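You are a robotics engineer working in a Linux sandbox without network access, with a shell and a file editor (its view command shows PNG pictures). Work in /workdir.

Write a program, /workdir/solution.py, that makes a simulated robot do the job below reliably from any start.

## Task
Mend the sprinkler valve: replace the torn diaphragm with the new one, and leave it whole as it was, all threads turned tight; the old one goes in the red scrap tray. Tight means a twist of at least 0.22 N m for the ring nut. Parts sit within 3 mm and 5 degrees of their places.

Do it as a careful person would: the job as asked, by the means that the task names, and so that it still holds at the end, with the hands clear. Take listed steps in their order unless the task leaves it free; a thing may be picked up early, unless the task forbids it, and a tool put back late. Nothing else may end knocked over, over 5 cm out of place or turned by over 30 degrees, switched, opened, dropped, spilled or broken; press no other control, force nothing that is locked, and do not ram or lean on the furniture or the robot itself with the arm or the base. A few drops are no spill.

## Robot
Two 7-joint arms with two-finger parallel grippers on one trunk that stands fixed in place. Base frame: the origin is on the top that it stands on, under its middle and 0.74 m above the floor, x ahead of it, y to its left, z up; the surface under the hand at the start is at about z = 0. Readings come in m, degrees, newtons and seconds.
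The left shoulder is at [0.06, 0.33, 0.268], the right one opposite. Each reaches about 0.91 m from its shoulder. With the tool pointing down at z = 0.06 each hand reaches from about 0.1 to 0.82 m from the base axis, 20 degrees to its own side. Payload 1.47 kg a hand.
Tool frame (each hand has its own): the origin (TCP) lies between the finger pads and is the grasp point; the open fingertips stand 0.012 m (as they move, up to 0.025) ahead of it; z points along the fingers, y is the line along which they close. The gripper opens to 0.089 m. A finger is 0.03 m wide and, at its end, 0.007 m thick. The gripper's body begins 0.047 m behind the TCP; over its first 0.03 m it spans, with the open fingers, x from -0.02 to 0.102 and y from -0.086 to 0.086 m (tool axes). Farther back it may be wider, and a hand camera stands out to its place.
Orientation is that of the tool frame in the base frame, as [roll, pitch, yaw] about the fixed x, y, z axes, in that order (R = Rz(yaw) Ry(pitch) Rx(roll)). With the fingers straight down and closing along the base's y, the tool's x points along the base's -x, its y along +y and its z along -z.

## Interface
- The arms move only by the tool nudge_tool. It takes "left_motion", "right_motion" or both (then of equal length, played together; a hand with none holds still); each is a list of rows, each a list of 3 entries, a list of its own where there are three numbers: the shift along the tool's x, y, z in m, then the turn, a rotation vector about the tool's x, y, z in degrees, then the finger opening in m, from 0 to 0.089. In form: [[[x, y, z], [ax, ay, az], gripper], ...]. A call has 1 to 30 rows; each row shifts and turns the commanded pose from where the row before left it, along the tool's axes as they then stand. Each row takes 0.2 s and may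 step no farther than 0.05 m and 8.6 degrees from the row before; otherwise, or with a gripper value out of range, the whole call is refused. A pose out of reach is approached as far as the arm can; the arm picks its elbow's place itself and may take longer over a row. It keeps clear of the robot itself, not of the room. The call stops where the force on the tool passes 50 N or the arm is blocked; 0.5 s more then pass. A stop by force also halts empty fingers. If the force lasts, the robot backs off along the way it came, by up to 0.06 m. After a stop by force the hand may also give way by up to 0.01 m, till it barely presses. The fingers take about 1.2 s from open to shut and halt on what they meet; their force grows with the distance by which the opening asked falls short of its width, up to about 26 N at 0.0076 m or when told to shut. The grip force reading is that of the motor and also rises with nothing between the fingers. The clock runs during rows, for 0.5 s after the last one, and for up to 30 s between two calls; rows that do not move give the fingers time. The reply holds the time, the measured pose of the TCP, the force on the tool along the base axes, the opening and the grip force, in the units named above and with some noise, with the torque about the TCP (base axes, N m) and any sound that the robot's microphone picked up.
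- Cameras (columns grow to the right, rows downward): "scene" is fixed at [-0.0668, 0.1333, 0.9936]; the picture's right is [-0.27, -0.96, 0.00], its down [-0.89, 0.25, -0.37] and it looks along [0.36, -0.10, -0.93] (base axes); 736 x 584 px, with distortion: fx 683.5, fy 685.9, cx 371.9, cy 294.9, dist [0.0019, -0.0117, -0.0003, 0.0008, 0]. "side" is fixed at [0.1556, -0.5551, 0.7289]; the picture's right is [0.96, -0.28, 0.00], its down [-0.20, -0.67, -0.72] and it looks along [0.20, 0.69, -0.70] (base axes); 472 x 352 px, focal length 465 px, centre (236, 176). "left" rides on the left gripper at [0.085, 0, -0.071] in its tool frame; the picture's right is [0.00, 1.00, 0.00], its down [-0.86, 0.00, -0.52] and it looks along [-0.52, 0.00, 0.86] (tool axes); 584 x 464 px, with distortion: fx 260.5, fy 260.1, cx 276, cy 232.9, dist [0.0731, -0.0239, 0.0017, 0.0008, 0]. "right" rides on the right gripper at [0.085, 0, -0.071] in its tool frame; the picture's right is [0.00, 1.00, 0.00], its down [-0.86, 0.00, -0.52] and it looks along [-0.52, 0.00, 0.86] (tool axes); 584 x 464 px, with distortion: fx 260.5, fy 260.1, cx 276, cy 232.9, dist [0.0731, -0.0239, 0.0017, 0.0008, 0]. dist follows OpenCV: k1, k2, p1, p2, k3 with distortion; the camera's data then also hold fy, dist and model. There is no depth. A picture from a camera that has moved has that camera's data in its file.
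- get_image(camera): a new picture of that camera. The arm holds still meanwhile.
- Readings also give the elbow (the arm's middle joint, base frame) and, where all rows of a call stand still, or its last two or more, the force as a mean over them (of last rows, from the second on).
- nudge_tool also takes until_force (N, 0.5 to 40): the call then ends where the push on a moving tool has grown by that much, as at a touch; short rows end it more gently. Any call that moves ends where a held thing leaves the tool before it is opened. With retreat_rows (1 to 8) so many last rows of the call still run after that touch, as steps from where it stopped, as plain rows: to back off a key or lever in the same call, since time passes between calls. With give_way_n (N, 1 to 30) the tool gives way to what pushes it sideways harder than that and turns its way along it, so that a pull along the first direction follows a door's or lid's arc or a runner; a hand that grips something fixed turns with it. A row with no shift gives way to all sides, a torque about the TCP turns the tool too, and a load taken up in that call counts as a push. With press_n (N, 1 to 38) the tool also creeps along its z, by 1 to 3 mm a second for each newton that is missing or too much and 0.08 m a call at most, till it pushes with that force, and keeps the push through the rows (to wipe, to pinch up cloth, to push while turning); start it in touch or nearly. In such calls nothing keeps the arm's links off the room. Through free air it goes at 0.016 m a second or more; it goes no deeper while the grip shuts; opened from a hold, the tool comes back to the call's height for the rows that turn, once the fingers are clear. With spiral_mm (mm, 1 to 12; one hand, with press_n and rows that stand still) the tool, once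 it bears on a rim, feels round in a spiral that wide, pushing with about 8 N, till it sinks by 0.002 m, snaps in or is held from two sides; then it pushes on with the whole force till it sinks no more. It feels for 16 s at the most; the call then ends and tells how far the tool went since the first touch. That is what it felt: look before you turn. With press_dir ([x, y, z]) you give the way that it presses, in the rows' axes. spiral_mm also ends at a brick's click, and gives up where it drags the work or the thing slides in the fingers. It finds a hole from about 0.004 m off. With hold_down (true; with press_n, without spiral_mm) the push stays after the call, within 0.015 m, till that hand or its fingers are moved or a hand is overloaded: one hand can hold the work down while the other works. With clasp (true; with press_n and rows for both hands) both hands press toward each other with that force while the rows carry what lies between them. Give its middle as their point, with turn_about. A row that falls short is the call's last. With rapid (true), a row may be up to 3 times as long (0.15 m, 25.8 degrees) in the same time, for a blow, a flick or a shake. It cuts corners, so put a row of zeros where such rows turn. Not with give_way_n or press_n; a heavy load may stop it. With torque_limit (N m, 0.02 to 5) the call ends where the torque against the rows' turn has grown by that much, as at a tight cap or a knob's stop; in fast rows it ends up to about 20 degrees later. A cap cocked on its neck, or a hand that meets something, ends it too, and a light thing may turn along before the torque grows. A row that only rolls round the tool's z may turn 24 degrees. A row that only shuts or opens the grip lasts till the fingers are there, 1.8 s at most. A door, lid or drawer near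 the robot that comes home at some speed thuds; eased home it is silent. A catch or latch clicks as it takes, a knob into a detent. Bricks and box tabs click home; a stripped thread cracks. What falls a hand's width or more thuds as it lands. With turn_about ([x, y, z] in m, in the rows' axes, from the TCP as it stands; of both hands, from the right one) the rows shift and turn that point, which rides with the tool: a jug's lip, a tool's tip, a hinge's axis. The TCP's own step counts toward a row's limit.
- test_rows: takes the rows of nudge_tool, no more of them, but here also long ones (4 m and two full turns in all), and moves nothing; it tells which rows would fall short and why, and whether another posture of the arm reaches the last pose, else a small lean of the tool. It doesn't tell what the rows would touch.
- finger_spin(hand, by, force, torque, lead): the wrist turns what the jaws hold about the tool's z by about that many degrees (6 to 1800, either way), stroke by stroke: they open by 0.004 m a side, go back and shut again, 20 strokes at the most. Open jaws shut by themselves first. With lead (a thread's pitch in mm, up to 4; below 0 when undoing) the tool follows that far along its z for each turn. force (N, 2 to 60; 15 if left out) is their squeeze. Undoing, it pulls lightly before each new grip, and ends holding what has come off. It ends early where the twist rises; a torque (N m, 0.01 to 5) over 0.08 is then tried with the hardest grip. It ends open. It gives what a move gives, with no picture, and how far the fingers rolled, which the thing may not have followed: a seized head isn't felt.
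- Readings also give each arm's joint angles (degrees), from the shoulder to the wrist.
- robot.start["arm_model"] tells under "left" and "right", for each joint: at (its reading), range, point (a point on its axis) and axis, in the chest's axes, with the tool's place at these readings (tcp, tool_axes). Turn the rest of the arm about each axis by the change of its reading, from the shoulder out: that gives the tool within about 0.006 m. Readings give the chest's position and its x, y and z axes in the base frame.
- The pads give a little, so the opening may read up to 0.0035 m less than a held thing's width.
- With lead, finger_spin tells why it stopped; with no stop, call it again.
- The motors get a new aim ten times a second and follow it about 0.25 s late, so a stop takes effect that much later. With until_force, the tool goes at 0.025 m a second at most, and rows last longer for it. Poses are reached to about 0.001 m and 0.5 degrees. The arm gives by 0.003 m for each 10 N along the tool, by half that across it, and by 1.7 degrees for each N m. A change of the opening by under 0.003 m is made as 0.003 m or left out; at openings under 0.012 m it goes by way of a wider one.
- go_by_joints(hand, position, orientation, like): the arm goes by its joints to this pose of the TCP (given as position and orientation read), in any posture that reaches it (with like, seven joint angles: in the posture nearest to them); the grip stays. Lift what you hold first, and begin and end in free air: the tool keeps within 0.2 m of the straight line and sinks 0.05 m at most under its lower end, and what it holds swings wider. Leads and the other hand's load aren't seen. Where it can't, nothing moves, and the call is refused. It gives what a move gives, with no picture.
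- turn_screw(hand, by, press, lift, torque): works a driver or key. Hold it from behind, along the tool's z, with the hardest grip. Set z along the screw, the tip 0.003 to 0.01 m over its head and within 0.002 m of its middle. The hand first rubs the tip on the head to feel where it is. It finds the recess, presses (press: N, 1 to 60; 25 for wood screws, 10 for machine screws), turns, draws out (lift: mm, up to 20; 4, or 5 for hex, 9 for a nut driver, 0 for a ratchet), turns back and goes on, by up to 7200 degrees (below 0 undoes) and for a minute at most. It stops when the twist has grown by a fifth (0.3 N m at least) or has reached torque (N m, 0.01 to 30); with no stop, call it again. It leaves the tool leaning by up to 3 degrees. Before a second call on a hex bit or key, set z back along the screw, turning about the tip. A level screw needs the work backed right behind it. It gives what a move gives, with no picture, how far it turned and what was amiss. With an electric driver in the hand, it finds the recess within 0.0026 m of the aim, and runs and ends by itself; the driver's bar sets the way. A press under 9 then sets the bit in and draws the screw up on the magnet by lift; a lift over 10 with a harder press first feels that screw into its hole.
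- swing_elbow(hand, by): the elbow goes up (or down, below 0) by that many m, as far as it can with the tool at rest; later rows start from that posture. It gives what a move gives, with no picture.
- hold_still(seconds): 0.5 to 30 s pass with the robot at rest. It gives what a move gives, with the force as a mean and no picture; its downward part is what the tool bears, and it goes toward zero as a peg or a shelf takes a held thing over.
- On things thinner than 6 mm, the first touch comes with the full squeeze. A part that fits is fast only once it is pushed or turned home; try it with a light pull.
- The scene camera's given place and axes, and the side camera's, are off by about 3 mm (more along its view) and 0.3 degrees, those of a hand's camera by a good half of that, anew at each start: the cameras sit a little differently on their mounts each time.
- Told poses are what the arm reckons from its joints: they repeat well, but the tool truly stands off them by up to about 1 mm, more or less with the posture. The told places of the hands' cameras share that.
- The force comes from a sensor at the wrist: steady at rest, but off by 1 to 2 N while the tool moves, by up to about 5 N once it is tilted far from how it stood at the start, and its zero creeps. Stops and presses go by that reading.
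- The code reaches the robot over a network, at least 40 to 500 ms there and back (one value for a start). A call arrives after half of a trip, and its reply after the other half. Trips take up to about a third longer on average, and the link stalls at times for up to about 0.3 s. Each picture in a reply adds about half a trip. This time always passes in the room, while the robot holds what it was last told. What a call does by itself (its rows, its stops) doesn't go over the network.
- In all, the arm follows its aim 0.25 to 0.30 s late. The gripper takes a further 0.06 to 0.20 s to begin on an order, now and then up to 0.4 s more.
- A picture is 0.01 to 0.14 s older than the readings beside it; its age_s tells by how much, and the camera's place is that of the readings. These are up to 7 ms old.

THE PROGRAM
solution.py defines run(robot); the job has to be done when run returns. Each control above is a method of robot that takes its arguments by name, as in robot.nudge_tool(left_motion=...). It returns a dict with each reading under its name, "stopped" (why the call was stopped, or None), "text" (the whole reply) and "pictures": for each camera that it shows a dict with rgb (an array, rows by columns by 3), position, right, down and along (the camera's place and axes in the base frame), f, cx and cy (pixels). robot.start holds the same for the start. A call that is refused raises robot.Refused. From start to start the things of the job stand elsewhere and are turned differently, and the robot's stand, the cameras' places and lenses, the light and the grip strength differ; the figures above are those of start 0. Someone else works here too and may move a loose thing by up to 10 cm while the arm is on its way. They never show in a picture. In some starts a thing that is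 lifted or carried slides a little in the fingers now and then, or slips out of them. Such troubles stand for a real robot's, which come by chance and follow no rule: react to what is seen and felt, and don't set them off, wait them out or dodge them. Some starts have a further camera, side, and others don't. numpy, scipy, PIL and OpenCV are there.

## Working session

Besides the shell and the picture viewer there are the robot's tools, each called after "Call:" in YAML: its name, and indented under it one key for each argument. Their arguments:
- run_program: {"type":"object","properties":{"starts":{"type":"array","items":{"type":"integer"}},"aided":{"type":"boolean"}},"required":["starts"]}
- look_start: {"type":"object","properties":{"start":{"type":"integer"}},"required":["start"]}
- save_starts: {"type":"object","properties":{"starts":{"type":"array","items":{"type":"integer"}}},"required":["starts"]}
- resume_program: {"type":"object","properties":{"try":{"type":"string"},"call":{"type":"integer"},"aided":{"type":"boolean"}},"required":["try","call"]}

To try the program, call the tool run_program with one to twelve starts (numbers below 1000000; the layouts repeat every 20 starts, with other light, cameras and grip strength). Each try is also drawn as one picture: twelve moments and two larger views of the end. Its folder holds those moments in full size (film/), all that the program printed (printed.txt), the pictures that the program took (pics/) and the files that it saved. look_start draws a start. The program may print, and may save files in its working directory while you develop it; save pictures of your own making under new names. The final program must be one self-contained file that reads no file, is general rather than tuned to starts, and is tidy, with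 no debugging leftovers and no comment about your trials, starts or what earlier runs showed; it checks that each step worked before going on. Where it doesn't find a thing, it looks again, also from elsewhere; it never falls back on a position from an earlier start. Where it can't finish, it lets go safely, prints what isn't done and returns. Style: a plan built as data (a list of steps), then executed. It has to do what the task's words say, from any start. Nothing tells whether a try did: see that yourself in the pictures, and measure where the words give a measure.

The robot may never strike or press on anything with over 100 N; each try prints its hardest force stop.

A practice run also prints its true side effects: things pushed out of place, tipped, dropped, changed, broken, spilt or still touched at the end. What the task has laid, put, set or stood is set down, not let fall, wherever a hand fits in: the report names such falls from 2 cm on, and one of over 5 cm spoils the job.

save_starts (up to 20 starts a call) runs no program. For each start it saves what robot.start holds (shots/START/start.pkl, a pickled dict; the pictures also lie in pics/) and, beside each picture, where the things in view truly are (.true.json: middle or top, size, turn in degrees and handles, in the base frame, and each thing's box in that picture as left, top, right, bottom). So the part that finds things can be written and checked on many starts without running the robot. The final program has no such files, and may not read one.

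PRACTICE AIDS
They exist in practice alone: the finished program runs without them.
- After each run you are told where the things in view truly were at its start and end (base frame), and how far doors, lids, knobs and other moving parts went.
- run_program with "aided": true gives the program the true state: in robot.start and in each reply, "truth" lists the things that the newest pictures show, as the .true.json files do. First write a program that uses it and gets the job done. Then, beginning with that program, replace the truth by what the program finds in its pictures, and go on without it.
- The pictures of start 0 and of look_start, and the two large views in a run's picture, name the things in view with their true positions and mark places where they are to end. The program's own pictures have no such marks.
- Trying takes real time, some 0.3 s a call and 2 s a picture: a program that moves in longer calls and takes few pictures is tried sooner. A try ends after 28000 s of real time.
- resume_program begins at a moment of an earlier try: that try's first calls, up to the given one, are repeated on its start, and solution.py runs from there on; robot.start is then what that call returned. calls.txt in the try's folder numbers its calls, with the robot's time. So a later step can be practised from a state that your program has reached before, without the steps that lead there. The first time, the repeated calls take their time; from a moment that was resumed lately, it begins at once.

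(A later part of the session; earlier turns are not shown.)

```bash
cd /workdir; sed -n 420,900p mend.py
```

```text
        view.ignore([])
        wood = (view.sample("wood", GRID) > 0.9) & (distance_from(view.eye) < 1.5 * view.eye[2])
        self.bare |= cv2.morphologyEx(np.uint8(wood), cv2.MORPH_OPEN, disc(0.02)) > 0
        self.bare |= cv2.dilate(relief(solids), disc(0.012)) > 0
        joined = cv2.morphologyEx(np.uint8(self.bare), cv2.MORPH_CLOSE, disc(0.008))
        joined = cv2.morphologyEx(joined, cv2.MORPH_OPEN, disc(0.008))
        _, labels = cv2.connectedComponents(joined)
        self.top = labels == 1 + np.argmax(np.append(np.bincount(labels.ravel())[1:], 0))

    def heights(self, solids, margin):
        unknown = np.minimum(2.7 * depth_inside(np.repeat(~self.top, 3, axis=1))[:, 1::3], 0.275)
        return cv2.dilate(np.maximum(unknown, relief(solids)), disc(margin))


# ---------------------------------------------------------------------------------------------
# Moving

class Pose(NamedTuple):
    """A pose of the TCP. The heading is the way to the hand's camera; with no lean the fingers point down."""
    place: np.ndarray
    heading: float
    lean: float = 0.0

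    def axes(self):
        return turn("z", self.heading) @ turn("y", self.lean) @ np.diag([1.0, -1.0, -1.0])

    def wrist(self):
        return self.place - 0.247 * self.axes()[:, 2]

    def at(self, height):
        return self._replace(place=self.place * FLAT + height * UP)

    def raised(self, rise):
        return self._replace(place=self.place + rise * UP)

    def eased(self):
        """Without a steep lean. That is made and unmade on the spot, or the wrist may flip over on the way."""
        return self._replace(lean=0.0) if self.lean == RIGHTING_LEANS[0] else self

    def apart(self, other):
        """The way to another pose, with the turn counted as a length."""
        return np.linalg.norm(other.place - self.place) + 0.0005 * abs(other.heading - self.heading)


def between(start, end, step, swing):
    count = max(1, math.ceil(np.linalg.norm(end.place - start.place) / step),
                math.ceil((abs(end.heading - start.heading) + abs(end.lean - start.lean)) / swing))
    return [Pose(*(a + (b - a) * i / count for a, b in zip(start, end))) for i in range(1, count + 1)]


def through(start, route, step, swing):
    return [pose for a, b in zip([start] + route, route) for pose in between(a, b, step, swing)]


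def hug(path, floors):
    """Give the poses of a level path the least heights that clear the floors and change by ramps."""
    run = np.cumsum([0] + [a.apart(b) for a, b in zip(path, path[1:])])
    heights = np.max(np.array(floors) - 2 * abs(run[:, None] - run), axis=1)
    return [pose.at(height) for pose, height in zip(path, heights)]


class Hand:
    """One arm. It keeps track of the commanded pose, since the rows are steps from there."""

    def __init__(self, robot, name):
        self.robot, self.name = robot, name
        self.side = 1 if name == "left" else -1
        self.camera_shift = np.zeros(3)
        self.load = None            # the thing in the fingers
        self.load_width = None
        self.load_foot = None       # its foot and its axes, in the tool's axes
        self.load_axes = None
        self.trail = []             # the poses by which it came through free air
        self.read(robot.start)
        self.opening = min(self.width, 0.089)
        self.pose = self.aim_axes = None
        self.find_aim([Pose(self.place, self.outward(self.place) + self.side * self.joints[6])])

    def read(self, reply):
        self.place = np.array(reply[self.name + "_position"])
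        self.axes = Rotation.from_euler("xyz", reply[self.name + "_orientation"], degrees=True).as_matrix()
        self.joints = reply[self.name + "_joint angles"]
        self.width = reply[self.name + "_grip_width"]
        self.force = np.array(reply[self.name + "_wrist_force"])
        return reply

    def find_aim(self, path, within=0.003):
        """After a move that ended early: the commanded pose is where the hand stands on its path, or off it."""
        def here(pose):
            return Pose(self.place, nearest_turn(azimuth(self.axes[:, 1]) + 90, pose.heading), pose.lean)

        nearest = min(path, key=lambda pose: pose.apart(here(pose)))
        if np.linalg.norm(nearest.place - self.place) < within and abs(here(nearest).heading - nearest.heading) < 1.5:
            self.pose, self.aim_axes = nearest, nearest.axes()
        else:
            self.pose, self.aim_axes = here(nearest), self.axes

    def outward(self, place):
        """The heading at a place that leaves the wrist's last joint in the middle of its range."""
        return azimuth(place - SHOULDERS[self.name])

    def at_ease(self, pose):
        """Whether the arm is neither folded up nor stretched out at a pose."""
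        return 0.27 < np.linalg.norm(pose.wrist() - SHOULDERS[self.name] - SHOULDER_HEIGHT * UP) < 0.66

    def headings(self, place, liked=None, step=15):
        """The headings that the wrist allows at a place, in steps from the one that is liked, the nearest first."""
        outward, liked = self.outward(place), self.pose.heading if liked is None else liked
        allowed = [liked + angle for angle in range(-720, 721, step) if abs(liked + angle - outward) < 166]
        return sorted(allowed, key=lambda heading: abs(heading - liked) + 360 * (abs(heading - outward) > 140))

    def rows(self, poses):
        rows, place, axes = [], self.pose.place, self.aim_axes
        for pose in poses:
            spin = Rotation.from_matrix(axes.T @ pose.axes()).as_rotvec(degrees=True)
            rows.append([(axes.T @ (pose.place - place)).tolist(), spin.tolist(), self.opening])
            place, axes = pose.place, pose.axes()
        return {self.name + "_motion": rows}

    def reaches(self, route):
        return "every row is in reach" in self.robot.test_rows(**self.rows(through(self.pose, route, 1.0, 120)))["text"]

    def follow(self, route, step=0.035, swing=8.0, slack=0.008, **limits):
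        """Move through the poses, to within the slack. Tells whether one of the limits ended the move."""
        poses = through(self.pose, route, step, swing)
        for first in range(0, len(poses), 30):
            start, part = self.pose, poses[first:first + 30]
            stopped = self.read(self.robot.nudge_tool(**self.rows(part), **limits))["stopped"]
            self.pose, self.aim_axes = part[-1], part[-1].axes()
            miss = Rotation.from_matrix(self.axes @ self.aim_axes.T).as_rotvec()
            short = max(np.linalg.norm(self.place - self.pose.place), 0.08 * np.linalg.norm(miss))
            if stopped or short > 0.008:
                self.find_aim([start] + through(start, part, 0.0005, 1.0))
            self.check_load()
            if stopped and limits:
                return True
            if stopped or short > slack:
                raise Stuck(self)
        if short <= 0.008 and (self.load or self.opening):
            self.pose = self.pose._replace(place=self.pose.place + 0.35 * (self.place - self.pose.place))
            self.aim_axes = Rotation.from_rotvec(0.35 * miss).as_matrix() @ self.aim_axes
        return False

    def travel(self, route):
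        try:
            self.follow(route, step=0.03)
        finally:
            self.trail += route[:1 + np.argmin([self.pose.apart(pose) for pose in route])]

    def back_out(self):
        """Go back a stretch of the way by which the hand came."""
        way, self.trail = self.trail[:-8:-1], self.trail[:-6]
        if way:
            self.follow(way, step=0.005, swing=4.0, until_force=6)

    def tuck_elbow(self):
        """Swing the elbow outward with the hand at rest, which turns the shoulder out of the other arm's way."""
        if self.joints[0] < 15:
            orientation = Rotation.from_matrix(self.aim_axes).as_euler("xyz", degrees=True)
            with contextlib.suppress(self.robot.Refused):
                self.read(self.robot.go_by_joints(hand=self.name, position=self.pose.place.tolist(),
                                                  orientation=orientation.tolist(), like=TUCKED + [self.joints[6]]))
            self.find_aim([self.pose])

    def roll_to(self, goal):
        """Shift to a pose nearby, then roll to its heading with the fingers open."""
        if self.follow([goal._replace(heading=self.pose.heading), goal], step=0.004, swing=22.0, torque_limit=1.0):
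            raise Retry("the fingers met something")

    def off_middle(self, point):
        """How far a point lies from the middle between the fingers, along the line on which they close."""
        return abs((point - self.place) @ self.axes[:, 1])

    def line_up(self, goal, point, within):
        """Get a point into the middle between the open fingers. The arm ignores tiny steps, so it takes new runs."""
        aside = goal._replace(place=goal.place + 0.003 * goal.axes()[:, 1])
        for _ in range(20):
            if self.off_middle(point) < within:
                break
            self.follow([aside, aside, goal, goal, goal])

    def twist(self):
        """The twist that the hand holds against a thread at rest. The least of several readings discounts judder."""
        return min(self.read(self.robot.hold_still(seconds=0.5))[self.name + "_torque"][2] for _ in range(4))

    def lower(self, goal, beyond=0.03):
        """Go gently down onto a pose, or beyond it, until something bears. Gives how far above the pose that was."""
        for _ in range(2):
            near = goal.at(min(self.pose.place[2], goal.place[2] + 0.014))
            descent = through(self.pose, [goal.at(self.pose.place[2]), near], 0.005, 8.0)
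            self.follow(descent + between(near, goal.raised(-beyond), 0.002, 8.0), until_force=4)
            gap = self.place[2] - goal.place[2]
            if gap < 0.002:
                break
        return gap

    def feel_in(self):
        """Feel round in a spiral with the load bearing. Tells whether it sank in or is held from the sides."""
        reply = self.read(self.robot.nudge_tool(**self.rows([self.pose] * 2), press_n=8, spiral_mm=4))
        self.find_aim([self.pose], within=0.0)
        self.check_load()
        return "sank and bears again" in reply["text"]

    def is_caught(self):
        """Ease the load off what it bears on and pull lightly. Tells whether it is held there."""
        self.follow([self.pose.raised(0.004)], step=0.002)
        return self.follow([self.pose.raised(0.012)], step=0.002, until_force=6)

    def set_opening(self, opening):
        if opening != self.opening or not opening:
            self.opening = opening
            self.read(self.robot.nudge_tool(**{self.name + "_motion": [[[0, 0, 0], [0, 0, 0], opening]]}))

    def grip(self, part):
        """Shut the fingers. Tells whether they hold the part.
        A fallen one may be askew and so wider; off the valve, where nothing else is near, any width will do."""
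        self.set_opening(0.0)
        excess = self.width - part.grip.width
        return abs(excess) < 0.003 or part.fallen and (excess > 0 or not part.seated and self.width > 0.005)

    def take_up(self, part):
        """Note how a gripped part sits in the fingers."""
        self.load, self.load_width, part.seated = part, self.width, False
        self.load_foot = self.axes.T @ (part.place - self.place) * [1, part.fallen, 1]
        self.load_axes = self.pose.axes().T @ part.axes

    def load_pose(self):
        return self.place + self.axes @ self.load_foot, self.pose.axes() @ self.load_axes

    def upright_lean(self):
        """The lean at which the load stands upright."""
        return round(azimuth(-self.load_axes[[2, 0], 2]))

    def check_load(self):
        """Notice a load that has shifted or gone. A good grip that has shrunk by half is on something else."""
        part = self.load
        if part and abs(self.width - self.load_width) > 0.003:
            self.set_opening(0.0)
            gone = self.width < (0.002 if part.fallen else self.load_width / 2)
            part.fallen, self.load_width = True, self.width
            if gone:
                self.load = None
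                part.place, part.axes, part.lost = self.load_pose()[0] * FLAT, np.eye(3), True
                self.set_opening(part.grip.opening)
                raise Retry("it slipped out of the fingers")

    def points(self, opening):
        """Points on the gripper and on what it holds, in the tool's axes."""
        if not self.load:
            return gripper_points(opening)
        load = corners_of(posed(self.load.shape, self.load_foot, self.load_axes))
        return np.vstack([gripper_points(self.width), gripper_points(opening), load, self.load_foot])

    def arm_points(self, pose):
        """Points under the wrist and the forearm at a pose, in the tool's axes."""
        wrist = pose.wrist() - pose.place
        to_shoulder = SHOULDERS[self.name] + SHOULDER_HEIGHT * UP - pose.wrist()
        span = np.linalg.norm(to_shoulder)
        elbow = wrist + 0.55 * to_shoulder + math.sqrt(max(0.0, 0.33 ** 2 - span ** 2 / 4)) * UP
        points = [drum(0.05, -0.03, -0.03) + at for at in np.linspace(0.45 * wrist, wrist, 4)]
        points += [drum(0.09, -0.06, -0.06) + at for at in np.linspace(wrist, elbow, 8)]
        return np.vstack(points) @ pose.axes()

    def view(self):
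        picture = self.robot.get_image(camera=self.name)["pictures"][self.name]
        gripper = posed(fingers(self.width), self.place, self.axes)
        if self.load:
            gripper += posed(self.load.shape, *self.load_pose())
        return View(picture, self.axes @ self.camera_shift, gripper)


# ---------------------------------------------------------------------------------------------
# The job

class Job:
    def __init__(self, robot):
        self.robot = robot
        self.things = job_things()
        self.valve, self.tray, self.nut = (self.things[name] for name in ("valve", "tray", "ring nut"))
        self.under = {self.things[upper]: self.things[lower] for upper, lower in RESTS_ON.items()}
        self.table = Table()
        self.hands = [Hand(robot, name) for name in SHOULDERS]
        self.main = self.hand = self.hands[0]
        self.strokes = itertools.cycle(STROKES)
        self.stroke = None          # the headings between which the main hand turns the nut
        self.goal = None            # the pose that was last made for
        self.shunned = []           # goals on the way to which the arm got stuck
        self.occupied = []          # spots of the table that turned out not to be free

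    # What stands where

    def solids(self, without=None):
        known = [thing for thing in self.things.values() if not thing.lost and thing is not without
                 and thing is not self.hand.load]
        return [solid for thing in known for solid in thing.solids()]

    def heights(self, margin, without=None):
        return self.table.heights(ROBOT + self.solids(without), margin)

    def put_valve_at(self, place):
        self.valve.shape, self.valve.place = BODY + FITTINGS, place
        for part in self.things.values():
            if part.seated:
                part.place, part.lost = place + (part.place[2] if part is self.nut else part.seat) * UP, False

    def spot(self, thing, view):
        """Find a thing on the table in a picture, and note its place."""
        others = ROBOT + self.solids(without=thing)
        view.ignore([solid for solid in others if not (thing.fallen and solid[0] in ("board", "red"))])
        known, expected = thing.place is not None, thing.axes[:, 2]
        origin = thing.middle() if known else np.array([0.25, 0.0, 0.0])
        zone = self.table.top & (distance_from(origin) < 0.35) if known else distance_from(origin) < 0.5
        best = 0.0
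        for quality, place, axes in view.search(thing, zone):
            match = replace(thing, place=place, axes=axes)
            middle = match.middle()
            radius = np.linalg.norm(corners_of(match.solids()) * FLAT - middle, axis=1).max() + 0.012
            ground = view.share("ground" if thing.fallen else "wood", middle, radius)
            doubt = known * (np.linalg.norm(middle - origin) / 0.2) ** 2 + 0.1 * (axes[:, 2] @ expected < -0.5)
            doubt += sum(np.linalg.norm(middle - miss) < 0.015 for miss in thing.misses)
            score = quality * (1 + ground) / (1 + doubt)
            if quality > 0.45 and ground > (0.6 if thing.colour == "coil" else 0.25) and score > best:
                best, thing.place, thing.axes = score, place, axes
        thing.lost = not best
        self.table.add(view, ROBOT + self.solids())
        return not thing.lost

    def shows_tray(self, view):
        """Whether the tray's floor, and no table, shows around its middle. A sheen may wash out much of its red."""
        red, wood = (view.share(material, self.tray.place + TRAY_FLOOR * UP, 0.028) for material in ("red", "wood"))
        return red > 0.25 and wood < 0.15

    def scene(self):
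        return View(self.robot.get_image(camera="scene")["pictures"]["scene"])

    def views_around(self, place):
        """Pictures of a place and its surroundings, from more and more viewpoints."""
        hand = self.hand
        for away, angle in ((0.0, 0), (0.0, 120), (0.0, 240), (0.12, 0), (0.12, 120), (0.12, 240)):
            over = place * FLAT + turn("z", angle) @ [away, 0, 0] + (0.24 + away) * UP
            liked = nearest_turn(hand.pose.heading + bool(angle) * 120, hand.outward(over))
            if self.approach([Pose(over, heading) for heading in hand.headings(over, liked)[:4]], 0.0, 0.089):
                yield hand.view()
        self.rest(hand)
        yield self.scene()

    def seek(self, thing):
        """Look for a thing on the table. What fell near the valve is first expected in its seat, and felt for."""
        fall, *misses = [np.linalg.norm((place - self.valve.place) * FLAT) for place in (thing.place, *thing.misses)]
        if thing.fallen and fall < 0.1 and min(misses, default=1.0) > 0.005:
            thing.place, thing.axes = self.valve.place + thing.seat * UP, np.eye(3)
            thing.seated, thing.lost = True, False
        elif not any(self.spot(thing, view) for view in self.views_around(thing.place)):
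            if thing.fallen or not thing.grips:
                raise GiveUp("it is nowhere to be seen")
            thing.fallen = True
            raise Retry("it is not seen standing, and may have been knocked over")

    # Getting there

    def rest(self, hand):
        place = np.array([0.28, 0.5 * hand.side, 0.4])
        twist = np.clip(hand.pose.heading - hand.outward(hand.pose.place), -90, 90)
        if hand.place[2] < 0.3:
            hand.follow([hand.pose.at(0.33)], slack=0.03)
        hand.trail = []
        hand.follow([hand.pose.eased(), Pose(place, hand.outward(place) + twist)], slack=0.08)
        beside_valve = not self.valve.lost and np.linalg.norm(self.valve.place - SHOULDERS[hand.name]) < 0.3
        if beside_valve and hand is not self.main:
            hand.tuck_elbow()

    def use(self, hand):
        if hand is not self.hand:
            self.rest(self.hand)
            self.hand = hand

    def with_room(self, goals, opening, without=None, barely=False):
        """Those poses at which gripper and arm fit: first the roomy ones, from which the camera sees the work.
        To fit barely, the gripper needs no margin, and may come down on what is low and sturdy."""
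        if not goals:
            return []
        points = gripper_points(opening)
        sight = np.linspace([0.015, 0.0, 0.022], [0.085, 0.0, -0.071], 12)
        solids = self.solids(without)
        room, roomy = self.table.heights(solids, 0.0), self.heights(0.016, without)
        if barely:
            tight = self.table.heights([solid for solid in solids if solid[0] not in ("board", "red", "grey")], 0.0)
        else:
            tight = self.heights(0.004, without)
        fitting = [goal for goal in goals if goal.place[2] >= lowest(tight, points, goal)
                   and goal.place[2] >= lowest(room, self.hand.arm_points(goal), goal)
                   and all(goal.lean != other.lean or goal.apart(other) > 0.02 for other in self.shunned)]
        return sorted(fitting, key=lambda goal: lowest(roomy, np.vstack([points, sight]), goal) > goal.place[2])

    def ways(self, goal, hover, opening):
        """Paths over all obstacles to above a goal. With a load, those that keep low over open table come first."""
        hand, start = self.hand, self.hand.pose
        heights = np.maximum(self.table.heights(self.solids(), 0.012), 0.01 if hand.load else 0.045)
        points = hand.points(opening)
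        middle = (start.place + goal.place) / 2
        corners = [np.array([max(middle[0], 0.26), middle[1], 0.0])]
        if hand.load:
            across = self.valve.axes[:, np.argmax(abs(self.valve.axes[0]))]
            corners += [self.valve.place + side * 0.085 * across for side in (-1, 1)]
        paths, first, last = [], start.eased(), goal.eased()
        for via in [[]] + [[end._replace(place=corner)] for corner in corners for end in (first, last)]:
            route = [pose.at(start.place[2]) for pose in (first, *via, last, goal)]
            path = [start] + through(start, route, 0.013, 4.0)
            floors = [lowest(heights, points, pose) + 0.019 for pose in path]
            above = goal.at(max(floors[-1], goal.place[2] + hover))
            paths.append(hug(path, [max(floors[0], start.place[2]), *floors[1:-1], above.place[2]]) + [above])
        if hand.load:
            clutter, depth = 0.02 + blur(np.sqrt(self.heights(0.0)), 0.04 / CELL), points[:, 2].max()
            paths.sort(key=lambda path: sum(clutter[cell(pose.place)] * (pose.place[2] - depth) for pose in path))
        return paths[:4 if hand.load else 3]

    def approach(self, goals, hover, opening):
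        """Travel to above the first goal that the arm can reach, and give that goal."""
        hand = self.hand
        for goal in goals:
            for *path, above in self.ways(goal, hover, opening):
                if hand.reaches(path[::math.ceil(len(path) / 20)] + [path[-1], goal]):
                    if not hand.load:
                        hand.opening = opening
                    self.goal = goal
                    hand.travel([path[0]] + path[:-1:2] + [path[-1], above, above])
                    return goal
        return None

    def grip_pose(self, part, heading, lean=0.0, offset=0.0):
        forward, _, down = Pose(0, heading, lean).axes().T
        dip = 0.015 * abs(forward[2])
        tips = part.place + part.grip.tips * part.axes[:, 2]
        if part.lying:
            tips = tips * FLAT + (0.003 + dip + np.min(corners_of(part.solids())[:, 2])) * UP
        else:
            tips += max(0.0, 0.003 + dip - part.grip.tips) * UP
        return Pose(tips + offset * forward * FLAT - fingertip(part.grip.width) * down, heading, lean)

    def put_pose(self, place, heading):
        """The pose that sets the load down at a place: upright, unless the hand would have to lean too far."""
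        hand = self.hand
        righting = hand.pose.lean in RIGHTING_LEANS
        pose = Pose(0, heading, min(hand.upright_lean(), RIGHTING_LEANS[1]) if righting else hand.pose.lean)
        depth = np.min(hand.points(hand.width) @ pose.axes()[2])
        return pose._replace(place=place - pose.axes() @ hand.load_foot * FLAT - (depth - 0.0002) * UP)

    # Taking and putting

    def take(self, part):
        """Get a part into the fingers and lift it a little."""
        if self.hand.load is part:
            return
        if part.lost:
            self.seek(part)
        seated = part.seated
        goal = self.reach_into_valve(part) if seated else self.reach_for(part)
        hand = self.hand
        if hand.grip(part):
            hand.take_up(part)
            if not hand.follow([hand.pose.raised(0.015)], step=0.005, until_force=12 if part.fallen else 40):
                return
            hand.load = None
            if seated and part is self.nut:     # it has caught on its thread
                part.seated = True
                self.unscrew(part)
                return
        part.misses.append(part.middle())
        part.seated, part.lost, part.fallen = False, True, True
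        self.shunned.append(goal)
        hand.set_opening(part.grip.opening)
        hand.follow([hand.pose.raised(0.05)], step=0.01)
        raise Retry("the fingers did not get hold of it")

    def feel_down(self, goal):
        """Lower the open fingers to a pose. Tells whether they met something, and then stops just above that."""
        hand = self.hand
        blocked = hand.follow([goal.at(hand.pose.place[2]), goal], step=0.004, until_force=5)
        if blocked:
            hand.follow([hand.pose.raised(0.003)])
        return blocked
```

```bash
cd /workdir; sed -n 900,1370p mend.py
```

```text
        return blocked

    def valve_headings(self, liked):
        """The headings to try over the valve, where there is room for those of the stroke."""
        return np.clip(liked, *self.stroke), np.mean(self.stroke), *self.stroke

    def reach_into_valve(self, part):
        self.use(self.main)
        hand = self.hand
        goals = [self.grip_pose(part, heading) for heading in self.valve_headings(hand.pose.heading)]
        goal = self.approach(goals, 0.02, part.grip.opening)
        if not goal:
            raise Retry("the hand cannot get over the valve")
        part.fallen |= self.feel_down(goal)
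        return goal

    def grips(self, part, barely):
        """The poses from which the hand could take a part on the table, the best first."""
        hand, along = self.hand, azimuth(-part.axes[:, 2])
        headings = hand.headings(part.place, part.heading)
        if part.lying:
            if not (barely or part.endwise or part is self.things["torn diaphragm"]):
                yield from self.with_room(self.righting_grips(part), part.grip.opening, part)
            skews = (90, 70, -70, 45, -45) if part.endwise else (0, 20, -20)
            headings = [heading for skew in skews for heading in hand.headings(part.place, along + skew, 180)]
        offsets = (0.0, 0.007, -0.007, 0.013, -0.013) if part.endwise else (0.0,)
        for lean in (0, 20, -20, 32, -32):
            goals = [self.grip_pose(part, heading, lean, offset) for heading in headings for offset in offsets]
            yield from self.with_room(goals, part.grip.opening, part, barely)

    def righting_grips(self, part):
        """Poses that take a lying part from its top end, so that leaning the other way stands it up."""
        upside_down = part.axes[2, 2] < -0.9
        headings = self.hand.headings(part.place, azimuth(-part.axes[:, 2]), 30 if upside_down else 360)
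        return [self.grip_pose(part, heading, RIGHTING_LEANS[0], 0.015) for heading in headings]

    def reach_for(self, part):
        """Bring the open fingers down around a part on the table, looking again on the way."""
        hands = sorted(self.hands, key=lambda hand: hand is not self.hand)
        for hand, barely, endwise in itertools.product(hands, (False, True), sorted({False, part.lying})):
            self.use(hand)
            part.endwise = endwise
            goal = self.approach(self.grips(part, barely), 0.05, part.grip.opening)
            if goal:
                break
        else:
            self.use(self.main)
            part.misses.append(part.middle())
            part.lost = True
            raise Retry("no hand can get at it")
        expected = replace(part)
        seen = self.spot(part, hand.view())
        shift = part.middle() - expected.middle()
        alike = abs(part.axes[:, 2] @ expected.axes[:, 2]) > 0.9
        if part.fallen and (not seen or 0.006 * (not part.misses) <= np.linalg.norm(shift) < 0.025):
            shift = np.zeros(3)     # what rests on something seems to shift when it is seen aslant
        elif not (seen and alike and np.linalg.norm(shift) < 0.006):
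            raise Retry("it is not where it was")
        part.place, part.axes, part.lost = expected.place + shift, expected.axes, False
        goal = goal._replace(place=goal.place + shift)
        blocked = self.feel_down(goal)
        if not part.fallen:
            quality, place, _ = hand.view().fit(part.shape, part.place, part.axes)
            if blocked or part.doubts < 2 and (quality < 0.3 or np.linalg.norm(place - part.place) > 0.006):
                part.doubts += 1
                part.lost = part.fallen = True
                hand.follow([goal.raised(0.05)], step=0.01)
                raise Retry("it is not between the fingers")
            if not goal.lean:
                self.centre_in_fingers(part, goal)
        return goal

    def centre_in_fingers(self, part, goal):
        """Where there is room, squeeze the part once crosswise, which brings it to the middle of the pads."""
        hand = self.hand
        for angle in sorted((90, -90), key=lambda angle: angle * (goal.heading - hand.outward(goal.place))):
            sweep = between(goal, goal._replace(heading=goal.heading + angle), 1.0, 10.0)
            if len(self.with_room(sweep, part.grip.opening, part)) == len(sweep) and hand.reaches(sweep[-1:]):
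                hand.roll_to(sweep[-1])
                if hand.grip(part):
                    part.place = part.place + hand.axes[:, 1] * FLAT * (hand.axes[:, 1] @ (hand.place - part.place))
                hand.set_opening(part.grip.opening)
                hand.roll_to(goal)
                return

    def let_go(self, rise=0.045):
        """Open the fingers on a part that has been set down, and rise from it."""
        hand, part = self.hand, self.hand.load
        hand.set_opening(part.grip.opening)
        axes, hand.load = hand.load_pose()[1], None
        part.axes = turn("z", azimuth(axes[:, 0])) if axes[2, 2] > 0.5 else axes
        hand.follow([hand.pose.raised(rise)], step=0.015)

    def free_spots(self, part):
        """Places with room for the part, within easy reach, those near the hand first."""
        radius = np.abs(corners_of(part.shape)[:, 0]).max()
        heights = self.heights(0.0)
        room, headroom = depth_inside(heights == 0) - radius, depth_inside(heights < 0.07)
        usable = (room > 0.02) & (GRID[..., 0] > 0.1) & (distance_from(np.zeros(3)) > 0.15)
        for hand in self.hands:
            distance = distance_from(SHOULDERS[hand.name])
            usable &= (distance > 0.26) & (distance < 0.64) if hand in (self.main, self.hand) else distance > 0.2
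        lanes = [np.linspace(self.valve.place, thing.place, 8) for thing in (self.tray, self.things["new diaphragm"])]
        aside = np.min([distance_from(point) for point in np.vstack(lanes)], axis=0)
        cost = (distance_from(self.hand.place) - 4 * np.minimum(room, 0.06) - 2 * np.minimum(headroom, 0.14)
                - 2 * np.minimum(aside, 0.07) - 2 * np.minimum(distance_from(self.valve.place), 0.2))
        cost += sum(distance_from(place) < 0.09 for place in self.occupied)
        cost[~usable] = np.inf
        obstacles = self.table.heights(self.solids(), 0.008)
        while np.isfinite(cost.min()):
            place = GRID[np.unravel_index(np.argmin(cost), cost.shape)]
            cost[distance_from(place) < 0.03] = np.inf
            straight = Pose(place + 0.03 * UP, 0.0)     # as the main hand will take it again
            if lowest(obstacles, self.main.arm_points(straight), straight) < straight.place[2]:
                yield place

    def put_poses(self, part):
        """Poses that set the load on a free spot. What stays lying is laid so that it can be stood up from there."""
        hand = self.hand
        for place in self.free_spots(part):
            goals = [self.put_pose(place, heading) for heading in hand.headings(place)]
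            goals = [goal for goal in goals if hand.at_ease(goal)
                     and ((goal.axes() @ hand.load_axes)[2, 2] > 0.5 or self.can_right(part, goal))]
            yield from self.with_room(goals, part.grip.opening)[:3]

    def can_right(self, part, goal):
        hand = self.hand
        laid = replace(part, place=goal.place + goal.axes() @ hand.load_foot, axes=goal.axes() @ hand.load_axes,
                       endwise=False)
        grips = [grip.raised(0.002) for grip in self.righting_grips(laid)
                 if 15 < abs(grip.heading - hand.outward(grip.place)) < 65 and hand.at_ease(grip)]
        return any(hand.reaches([grip.raised(0.1), grip]) for grip in self.with_room(grips, laid.grip.opening))

    def sees_intruder(self, part):
        """Whether the tray or the new diaphragm shows under the held part, where the table was bare before."""
        view = self.hand.view()
        view.ignore(self.solids())
        ground = GRID[(distance_from(self.hand.load_pose()[0]) < 0.055) & (self.heights(0.012) == 0)]
        return any(np.sum(view.sample(colour, ground) > 0.6) > 8 for colour in {"red", "blue"} - {part.colour})

    def put_down(self, part):
        """Set the held part on a free spot of the table."""
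        hand = self.hand
        goal = self.approach(self.put_poses(part), 0.02, part.grip.opening)
        if not goal:
            raise GiveUp("there is no free spot for it")
        if self.sees_intruder(part) or hand.lower(goal) > part.play:
            self.occupied.append(goal.place)
            raise Retry("something is in the way on the table")
        part.place, part.heading, part.misses = hand.load_pose()[0] * FLAT, goal.heading, []
        self.let_go()
        seen = self.spot(part, hand.view())
        part.fallen = not seen or part.lying
        if not seen:
            raise Retry("it does not stand where it was put")

    # The steps of the plan

    def survey(self):
        """Find the valve, the tray and the new diaphragm, map the table, and choose the hand for the work."""
        def overviews():
            yield View(self.robot.start["pictures"]["scene"])
            for hand in self.hands:
                self.rest(hand)
            yield self.scene()
            for hand in self.hands:
                for x, y, twist in ((0.28, 0.12, 120), (0.28, -0.1, 120), (0.3, -0.1, 20), (0.2, -0.1, -70)):
                    place = np.array([x, y * hand.side, 0.38])
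                    route = [Pose(place, hand.outward(place) - hand.side * twist)]
                    if hand.reaches(route):
                        hand.follow(route)
                        yield hand.view()
                self.rest(hand)

        wanted = [self.valve, self.tray, self.things["new diaphragm"]]
        for count, view in enumerate(overviews(), 1):
            for thing in wanted:
                if thing.lost:
                    self.spot(thing, view)
            self.table.add(view, ROBOT + self.solids())
            if count > 1 and not any(thing.lost for thing in wanted):
                break
        else:
            raise GiveUp("the valve, the tray and the new diaphragm were not all found")
        self.put_valve_at(self.valve.place)

        def ease(hand):
            distances = [np.linalg.norm(thing.place - SHOULDERS[hand.name]) for thing in wanted]
            valve, tray, new = (min(distance - 0.2, 0.75 - distance) for distance in distances)
            return min(valve, tray, max(new, 0.025))

        self.main = self.hand = max(self.hands, key=ease)
        for hand in self.hands:
            self.rest(hand)

    def sight_valve(self, headings):
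        """Look down on the valve at the first heading that can be reached. Gives its place and the hand's axes."""
        hand = self.hand
        if not self.approach([self.grip_pose(self.nut, heading) for heading in headings], 0.085, 0.08):
            raise Retry("the hand cannot get over the valve")
        view = hand.view()
        quality, place, _ = view.fit(VALVE_TOP, self.valve.place, reach=0.022)
        if quality < 0.45:
            raise Retry("the valve does not show clearly")
        self.put_valve_at(place)
        self.table.add(view, ROBOT + self.solids())
        return place[:2], hand.axes[:2, :2]

    def next_stroke(self):
        """The next stroke in turn that the hand can make at any height over the valve, clear of the other arm."""
        hand, nut = self.hand, self.nut
        to_other = next(SHOULDERS[other.name] for other in self.hands if other is not hand) - self.valve.place
        margin = 0.008 * to_other / np.linalg.norm(to_other)
        for twists in itertools.islice(self.strokes, len(STROKES)):
            first, last = hand.outward(nut.place) + np.array(twists)
            sweep = [self.grip_pose(nut, heading).raised(0.02) for heading in np.linspace(first, last, 16)]
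            start, end = (Pose(sweep[0].place + margin + 0.07 * UP, heading) for heading in (last, first))
            routes = [[start, start.raised(-dip), end.raised(-dip), end] for dip in (0.0, 0.03, 0.06, 0.09)]
            if len(self.with_room(sweep, 0.089, nut)) == len(sweep) and all(map(hand.reaches, routes)):
                return first, last
        raise GiveUp("there is no room to turn the nut")

    def feel_axis(self):
        """Find the valve's axis by gripping the nut from two sides."""
        hand, nut = self.hand, self.nut
        waist, touches = nut.place + 0.012 * UP, []
        for heading in (self.stroke[0] + 90, self.stroke[0]):
            goal = self.grip_pose(nut, heading)
            hand.roll_to(goal.at(hand.pose.place[2]))
            if hand.follow([goal], step=0.004, until_force=6):
                raise Retry("the fingers did not get down around the nut")
            hand.line_up(goal, waist, 0.00025)
            self.grip_nut()
            touches.append((hand.axes[:2, 1], hand.axes[:, 1] @ (hand.place - waist[2] * UP)))
            hand.set_opening(nut.grip.opening)
        self.put_valve_at(np.append(np.linalg.solve(*map(np.array, zip(*touches))), 0.0))

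    def centre_on_valve(self):
        """Look at the valve from two sides, feel its axis by gripping the nut, and calibrate the camera on it."""
        hand, nut = self.hand, self.nut
        self.sight_valve(hand.headings(nut.place, hand.outward(nut.place), 45))
        self.stroke = first, last = self.next_stroke()
        sightings = [self.sight_valve([heading]) for heading in (last, first)]
        equations = np.vstack([np.hstack([np.eye(2), axes]) for _, axes in sightings])
        axis = np.linalg.solve(equations, np.concatenate([place for place, _ in sightings]))[:2]
        self.put_valve_at(np.append(axis, 0.0))
        self.feel_axis()
        axis = self.valve.place[:2]
        hand.camera_shift[:2] += np.mean([axes.T @ (axis - place) for place, axes in sightings], axis=0)

    def grip_nut(self):
        if not self.hand.grip(self.nut):
            self.hand.set_opening(self.nut.grip.opening)
            raise Retry("the fingers did not close on the nut")

    def enough_strokes(self):
        return range(math.ceil(MOST_TURNING / np.ptp(self.stroke)))

    def turn_nut(self, start, end, limit):
        """One stroke on the nut, following its thread. Tells whether the twist reached the limit."""
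        hand, nut = self.hand, self.nut
        hand.set_opening(nut.grip.opening)
        hand.roll_to(self.grip_pose(nut, start))
        self.grip_nut()
        goal = self.grip_pose(nut, end).raised(PITCH * (end - start) / 360)
        limited = hand.follow([goal], torque_limit=limit)
        height = nut.place[2] + PITCH * (hand.pose.heading - start) / 360
        nut.place = self.valve.place + np.clip(height, NUT_TIGHT_AT, nut.seat) * UP
        return limited

    def unscrew(self, nut):
        """Turn the nut stroke by stroke until it follows a light pull."""
        hand, (first, last) = self.hand, self.stroke
        if not nut.seated:
            return
        if hand.place[2] > 0.12:
            nut.fallen = False
            self.reach_into_valve(nut)
            if nut.fallen:
                raise Retry("the fingers did not get down around it")
        for _ in self.enough_strokes():
            self.turn_nut(first, last, 1.5)
            start, weight = hand.pose, hand.force[2]
            held = hand.follow([start.raised(0.004)], step=0.001, until_force=6) or hand.force[2] < weight - 3
            if not held and not hand.follow([start.raised(0.016)], step=0.002, until_force=6):
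                nut.place = hand.place - (nut.grip.tips + fingertip(nut.grip.width)) * UP
                hand.take_up(nut)
                return
            hand.follow([start], step=0.002, until_force=20)
        raise GiveUp("the nut does not come off")

    def set_aside(self, part):
        self.take(part)
        self.put_down(part)

    def scrap(self, part):
        """Set a part down in the tray."""
        tray = self.tray
        if part.lost:
            self.seek(part)
            if part.place[2] < 0.03 and np.all(abs(tray.axes.T @ (part.place - tray.place))[:2] < [0.042, 0.032]):
                return
        self.take(part)
        hand = self.hand
        if tray.lost:
            self.seek(tray)
        middle = tray.place + TRAY_FLOOR * UP
        goals = [self.put_pose(middle, heading) for heading in hand.headings(middle)]
        goal = self.approach(self.with_room(goals, part.grip.opening, tray), 0.07, part.grip.opening)
        if not goal:
            self.put_down(part)
            self.use(next(other for other in self.hands if other is not hand))
            raise Retry("this hand cannot reach the tray")
        view = hand.view()
        tray.lost = not (self.spot(tray, view) or self.shows_tray(view))
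        if tray.lost or np.linalg.norm((tray.place - middle) * FLAT) > 0.015:
            raise Retry("the tray is not where it was")
        goal = self.put_pose(tray.place + TRAY_FLOOR * UP, goal.heading)
        hand.follow([goal.raised(0.04)], step=0.02)
        gap = hand.lower(goal)
        if gap > part.play or not self.shows_tray(hand.view()):
            hand.follow([goal.raised(0.07)], step=0.01)
            self.spot(tray, hand.view())
            raise Retry("it did not come down inside the tray")
        part.place = hand.load_pose()[0] - gap * UP
        self.let_go()
        if hand.view().fit(part.shape, part.place, part.axes)[0] < 0.4:
            part.lost = part.fallen = True
            raise Retry("it does not show in the tray")

    def insert(self, part):
        """Put a part in its seat on the valve. If it keeps refusing, the part under it is put in afresh."""
        under = self.under.get(part)
        if under and not under.seated:
            self.insert(under)
        self.take(part)
        if self.hand is not self.main or self.hand.pose.lean or part.fallen:
            self.put_down(part)
            self.use(self.main)
            raise Retry("it has to be taken anew, straight and by the main hand")
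        hand, seat = self.hand, self.valve.place + part.seat * UP
        heading, keeps_turn = hand.pose.heading, part is self.things["bonnet"]
        if keeps_turn:
            heading = nearest_turn(heading - azimuth(hand.load_pose()[1][:, 0]), np.mean(self.stroke))
        goals = [self.put_pose(seat, heading) for heading in self.valve_headings(heading)]
        goal = self.approach(goals, 0.02, part.grip.opening)
        if not goal:
            raise Retry("the hand cannot get over the valve")
        if keeps_turn and goal is not goals[0]:
            goal = self.approach(goals[:1], 0.02, part.grip.opening) or goal
        gap = hand.lower(goal, beyond=0.008)
        sunk = -0.006 < gap < 0.0025 or 0 < gap < 0.013 and hand.feel_in()
        if not sunk and not (part is self.nut and hand.is_caught()):
            hand.follow([hand.pose.raised(0.035)], step=0.005)
            self.put_down(part)
            part.refusals += 1
            if under and part.refusals % 3 == 0:
                under.fallen = True
                self.set_aside(under)
            raise Retry("it did not sink into its seat")
        part.place, part.seated = seat, True
        self.let_go(0.0 if part is self.nut else 0.045)

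    def screw_on(self, nut):
        """Set the nut on its thread, unless it is there, and turn it to half a turn short of home."""
        if not nut.seated or nut.place[2] > nut.seat - 0.0005:
            self.insert(nut)
        first, last = self.stroke
        for _ in self.enough_strokes():
            angle = np.clip(360 * (NUT_LOOSE_AT - nut.place[2]) / PITCH, first - last, last - first)
            if abs(angle) < 20:
                return
            if angle > 0:
                self.turn_nut(first, first + angle, 1.5)
            elif self.turn_nut(last, last + angle, 0.25) and self.hand.twist() > 0.2:
                break
        self.take_nut_off_again()

    def take_nut_off_again(self):
        self.unscrew(self.nut)
        self.put_down(self.nut)
        raise Retry("the nut did not run down its thread")

    def centre_bonnet(self):
        """Pinch the bonnet from two sides, just over the nut, with the valve's axis in the middle of the fingers."""
        hand, opening = self.hand, self.nut.grip.opening
        hand.set_opening(opening)
        self.feel_axis()
        waist = self.valve.place + 0.098 * UP
        for heading in (self.stroke[0], self.stroke[0] + 90):
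            goal = Pose(waist + 0.0215 * UP, heading)
            hand.roll_to(goal)
            for _ in range(6):
                hand.line_up(goal, waist, 0.00012)
                hand.set_opening(0.0)
                centred = hand.off_middle(waist) < 0.00012
                hand.set_opening(opening)
                if centred:
                    break

    def tighten(self, nut):
        """Draw the nut tight. It judders and holds no twist unless the bonnet stands in the middle of its bore."""
        self.screw_on(nut)
        self.centre_bonnet()
        first, last = self.stroke
        if not any(self.turn_nut(last, first, 0.25) for _ in self.enough_strokes()):
            self.take_nut_off_again()
        for _ in range(3):
            self.turn_nut(last, last - 15, 0.6)
            twist = self.hand.twist()
            if twist > TIGHT:
                print(f"The nut holds a twist of {twist:.2f} N m.")
                return
        raise Retry("the nut does not hold a steady twist")

    def withdraw(self):
        """Take the hand away, and see that the valve is whole."""
        hand = self.hand
        hand.set_opening(0.08)
        hand.follow([self.grip_pose(self.nut, hand.pose.heading).raised(0.085)], step=0.02)
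        quality, place, _ = hand.view().fit(VALVE_TOP, self.valve.place)
        hand.follow([hand.pose.at(0.3)])
        if quality < 0.45 or np.linalg.norm(place - self.valve.place) > 0.003:
            raise GiveUp("the closed valve does not look as it did")

    def empty_hand(self):
        if self.hand.load:
            self.put_down(self.hand.load)

    def clear_hand(self):
        """Open the fingers and rise; what is still held is first lowered until it bears."""
        hand = self.hand
        if hand.load:
            hand.lower(hand.pose.at(0.03))
            self.let_go(0.0)
        hand.set_opening(max(hand.opening, min(hand.width + 0.015, 0.089)))
        hand.follow([hand.pose.at(max(0.3, hand.place[2]))])

    # Doing a step until it has worked

    def do(self, action, name=None):
        trouble = None
        for _ in range(ATTEMPTS):
            try:
                if isinstance(trouble, Stuck):
                    self.shunned += [self.goal] if self.goal else []
                    trouble.hand.back_out()
                return getattr(self, action)(*([self.things[name]] if name else []))
            except Retry as error:
                trouble = error
                print(f"{describe(action, name)}: {trouble}; trying again")
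        raise GiveUp(trouble)


def describe(action, name):
    return f"{action.replace('_', ' ')} {name or ''}".strip()


def run(robot):
    job = Job(robot)
    for index, step in enumerate(PLAN):
        try:
            job.do(*step)
        except Exception as trouble:    # whatever stops the job, the hand is first emptied and taken away
            for action in ("empty_hand", "clear_hand"):
                with contextlib.suppress(GiveUp, robot.Refused):
                    job.do(action)
            print(f"Stopped at '{describe(*step)}': {trouble}.")
            print("Not done: " + ", ".join(describe(*rest) for rest in PLAN[index:]) + ".")
            return
    print("The valve is mended and tight, and the torn diaphragm is in the scrap tray.")
```

```bash
cd /workdir; cat jlib.py; echo ------; cat body.py; echo -----; cat twtrace.py; cat build.sh; ls runs | tail -30
```

```text
def setup(robot, height=0.080):
    job = Job(robot); hand = job.main = job.hand = min(job.hands, key=lambda h: h.place[2])
    job.valve.lost = False
    job.put_valve_at(np.round(hand.place * FLAT, 4))
    job.stroke = tuple(hand.outward(job.valve.place) + np.array([-112, 112]))
    job.nut.place = job.valve.place + height * UP
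    return job, hand
def truth(job, names=("nut", "bonnet")):
    r = job.robot.get_image(camera=job.hand.name)
    return " ".join("%s %s y%d" % (t["name"][-6:], t["centre"], t["yaw"]) for t in r.get("truth", []) if "centre" in t and any(n in t["name"] for n in names))
def feel(job, n=4):
    h = job.hand.name
    rs = [job.robot.hold_still(seconds=0.5) for _ in range(n)]
    t = np.array([r[h + "_torque"] for r in rs]); f = np.mean([r[h + "_wrist_force"] for r in rs], axis=0)
    return t[:, 2].mean(), t[:, 2].std(), np.hypot(*t[:, :2].std(axis=0)), f
def feel_axis(job):
    hand, nut, (first, last) = job.hand, job.nut, job.stroke
    touches = []
    for heading in (first, first + 90):
        hand.set_opening(0.075)
        hand.roll_to(job.grip_pose(nut, heading))
        hand.grip(nut)
        touches.append((hand.axes[:2, 1], hand.axes[:2, 1] @ hand.place[:2]))
        hand.set_opening(0.075)
    axis = np.append(np.linalg.solve(*map(np.array, zip(*touches))), 0.0)
    height = nut.place[2]
    job.put_valve_at(axis); nut.place = axis + height * UP
    return axis
def trim(hand, goal, within=0.00012):
    across = goal.axes()[:, 1]; bias = 0.0
    for n in range(25):
        miss = (hand.place - goal.place) @ across
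        if abs(miss) < within: break
        bias -= 0.3 * miss
        hand.follow([goal._replace(place=goal.place + 0.003 * across)])
        hand.follow([goal._replace(place=goal.place + bias * across)])
    return n, round(1000 * miss, 2)
def centre_bonnet(job, offset=(0, 0), z=0.138, headings=None):
    hand, bonnet, (first, last) = job.hand, job.things["bonnet"], job.stroke
    hand.set_opening(0.075)
    for heading in headings or (first + 90, first):
        goal = Pose(job.valve.place + np.array([*offset, z]), heading)
        hand.follow([goal._replace(heading=hand.pose.heading)], step=0.01)
        hand.roll_to(goal)
        hand.set_opening(0.042)
        t = trim(hand, goal)
        hand.set_opening(0.0)
        print("  centre", round(heading), t, "closed: %.2f" % (1000 * (hand.place - goal.place) @ goal.axes()[:, 1]), hand.width, hand.force)
        hand.set_opening(0.042)
    hand.set_opening(0.075)
def stroke_down(job, theta, upto):
    """Tighten from theta to upto (degrees since put-on); leaves the fingers shut."""
    hand, (first, last) = job.hand, job.stroke
    while theta < upto - 0.1:
        d = min(last - first, upto - theta)
        hand.set_opening(0.075)
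        hand.follow([job.grip_pose(job.nut, hand.pose.heading)], step=0.01)
        job.turn_nut(last, last - d, 5.0); theta += d
    return theta
def sweep(job, theta, steps, n=4, stop=0.45):
    hand, out = job.hand, []
    for d in steps:
        hand.follow([job.grip_pose(job.nut, hand.pose.heading - d).raised(-PITCH * d / 360)])
        job.nut.place = job.nut.place - PITCH * d / 360 * UP; theta += d
        m, sd, xy, f = feel(job, n)
        out.append("%d:%.2f~%.2f/%.2f" % (theta, m, sd, xy))
        if m > stop: break
    print("  ".join(out))
    return theta
def finish(job):
    job.hand.set_opening(0.08); job.hand.follow([job.hand.pose.at(0.2)]); print(truth(job))
def undo(job, d):
    hand, (first, last) = job.hand, job.stroke
    hand.set_opening(0.075)
    job.turn_nut(first, first + d, 5.0)
def at_height(hand, z):
    return hand.place + hand.axes[:, 2] * (z - hand.place[2]) / hand.axes[2, 2]
def pinch_at(hand, goal, z, opening, width, within=0.0001, fixed=False):
    """Shut the fingers with their middle on the goal, along the closing line."""
    across = goal.axes()[:, 1]; bias = 0.0; log = []
    miss = lambda: (at_height(hand, z) - goal.place) @ across
    for n in range(40):
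        if abs(miss()) < within:
            x0 = hand.place.copy()
            hand.set_opening(0.0); closed = miss(); w = hand.width; x1 = hand.place.copy()
            hand.set_opening(opening)
            log.append("c%.2f o%.2f j%.1f/%.1f w%.1f" % (1000 * closed, 1000 * miss(), 1000 * np.linalg.norm(x1 - x0), 1000 * np.linalg.norm(hand.place - x1), 1000 * w))
            if fixed or abs(closed) < within and abs(miss()) < within: break
        bias -= 0.3 * miss()
        hand.follow([goal._replace(place=goal.place + 0.003 * across)])
        hand.follow([goal._replace(place=goal.place + bias * across)])
    return n, log, closed
def feel_axis2(job, rounds=1):
    hand, nut, (first, last) = job.hand, job.nut, job.stroke
    touches = []; z = nut.place[2] + 0.012
    for heading in (first, first + 90):
        hand.set_opening(0.075)
        goal = job.grip_pose(nut, heading)
        hand.roll_to(goal)
        n, log, closed = pinch_at(hand, goal, z, 0.075, 0.0587, within=0.00025, fixed=True)
        print("  nut", round(heading), n, log)
        across = goal.axes()[:2, 1]
        touches.append((across, across @ goal.place[:2] + closed))
    axis = np.append(np.linalg.solve(*map(np.array, zip(*touches))), 0.0)
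    height = nut.place[2]
    job.put_valve_at(axis); nut.place = axis + height * UP
    return np.round(axis * 1000, 2)
def centre2(job, offset=(0, 0), quiet=True):
    hand, (first, last) = job.hand, job.stroke
    hand.set_opening(0.075)
    for heading in (first + 90, first):
        goal = Pose(job.valve.place + np.array([*offset, 0.0955 + fingertip(0.032)]), heading)
        hand.follow([goal._replace(heading=hand.pose.heading)], step=0.01)
        hand.roll_to(goal)
        hand.set_opening(0.048)
        n, log, closed = pinch_at(hand, goal, 0.098, 0.048, 0.032)
        print("  centre", round(heading), n, log)
    hand.set_opening(0.075)
import pickle
SHOTS = []
def shoot(job, tag, centre, headings=None):
    hand = job.hand
    hand.set_opening(0.075)
    res = []
    for heading in headings or (job.stroke[0], job.stroke[0] + 90, job.stroke[0] + 180):
        goal = Pose(np.array([*centre, 0.128]), heading)
        hand.roll_to(goal); hand.follow([goal])
        for i in range(2):
            r = job.robot.get_image(camera=hand.name); SHOTS.append((tag, round(heading), r["pictures"][hand.name]))
    pickle.dump(SHOTS, open("views.pkl", "wb"))
def centre3(job, offset=(0, 0), within=0.0001):
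    hand, opening = job.hand, 0.075
    hand.set_opening(opening)
    middle = job.valve.place + 0.098 * UP
    headings = (job.stroke[0], job.stroke[0] + 90); log = []
    for heading in headings:
        goal = Pose(middle + 0.0215 * UP, heading); across = goal.axes()[:, 1]
        hand.roll_to(goal); hand.line_up(goal, middle, 0.0003)
        hand.set_opening(0.0)
        ends = []
        for side in (1, -1):
            hand.follow([goal._replace(place=goal.place + side * 0.003 * across)] * 3)
            ends.append((hand.place - middle) @ hand.axes[:, 1]); log.append("%.2f@%.0f" % (1000 * ends[-1], hand.force @ across))
        hand.follow([goal])
        middle = middle + np.mean(ends) * across
        hand.set_opening(opening)
    log.append(str(np.round(1000 * middle[:2], 2)))
    middle = middle + np.array([*offset, 0])
    for heading in headings[::-1]:
        goal = Pose(middle + 0.0215 * UP, heading)
        hand.roll_to(goal)
        for n in range(8):
            hand.line_up(goal, middle, within)
            before = hand.place
            hand.set_opening(0.0)
            miss = (hand.place - middle) @ hand.axes[:, 1]; closed = hand.place
            hand.set_opening(opening)
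            if abs(miss) < within: break
        log.append("n%d %.2f j%.1f/%.1f" % (n, 1000 * miss, 1000 * (closed - before) @ hand.axes[:, 0], 1000 * (hand.place - closed) @ hand.axes[:, 0]))
    print(" ".join(log), end=" | ")
------
def back_sweep(job, theta, steps):
    hand, out = job.hand, []
    for d in steps:
        hand.follow([job.grip_pose(job.nut, hand.pose.heading + d)])
        m, sd, xy, f = feel(job, 3)
        out.append("-%d:%.2f~%.2f/%.2f" % (d, m, sd, xy))
    print("  ".join(out))
def run(robot):
    job, hand = setup(robot)
    job.put_valve_at(np.array([0.23007, 0.07044, 0.0]))
    job.nut.place = job.valve.place + 0.080 * UP
    theta = stroke_down(job, 0, 780)
    for tips in (0.013, 0.010):
        job.nut.grips = (Grip(tips, 0.0587, 0.075),)
        print("tips", tips)
        theta = stroke_down(job, theta, 880)
        theta = stroke_down(job, theta, 890)
        theta = sweep(job, theta, [8] * 14, 4, stop=9)
        print(hand.place, hand.width, truth(job))
        back_sweep(job, theta, [3] * 5 + [10] * 3)
        print(truth(job))
        undo(job, 120); theta = 800
        print(truth(job))
    finish(job)
-----
_trace(Hand, 'twist', lambda s, r: 'TWIST %.2f' % r)
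_trace(Job, 'feel_axis', lambda s, r: _r(1000 * s.valve.place, 2))
_trace(Hand, 'line_up', lambda s, r, g, p, w: '%.2f' % (1000 * s.off_middle(p)))
_trace(Job, 'turn_nut', lambda s, r, a, b, l: (round(a), round(b), 'got', round(s.hand.pose.heading - a), l, r, round(1000 * s.nut.place[2], 2)))
cat /workdir/mend.py /workdir/shim.py $1 > /workdir/solution.py && python3 -m py_compile /workdir/solution.py && echo built
073_start248
074_start248
075_start258
076_start248
077_start248
078_start258
079_start258
080_start248
081_start248
082_start248
083_start248
084_start259
084_start260
084_start261
084_start262
084_start263
084_start264
084_start265
084_start266
084_start267
084_start268
084_start270
084_start272
085_start248
086_start248
087_start264
088_start264
089_start264
090_start264
091_start248
```

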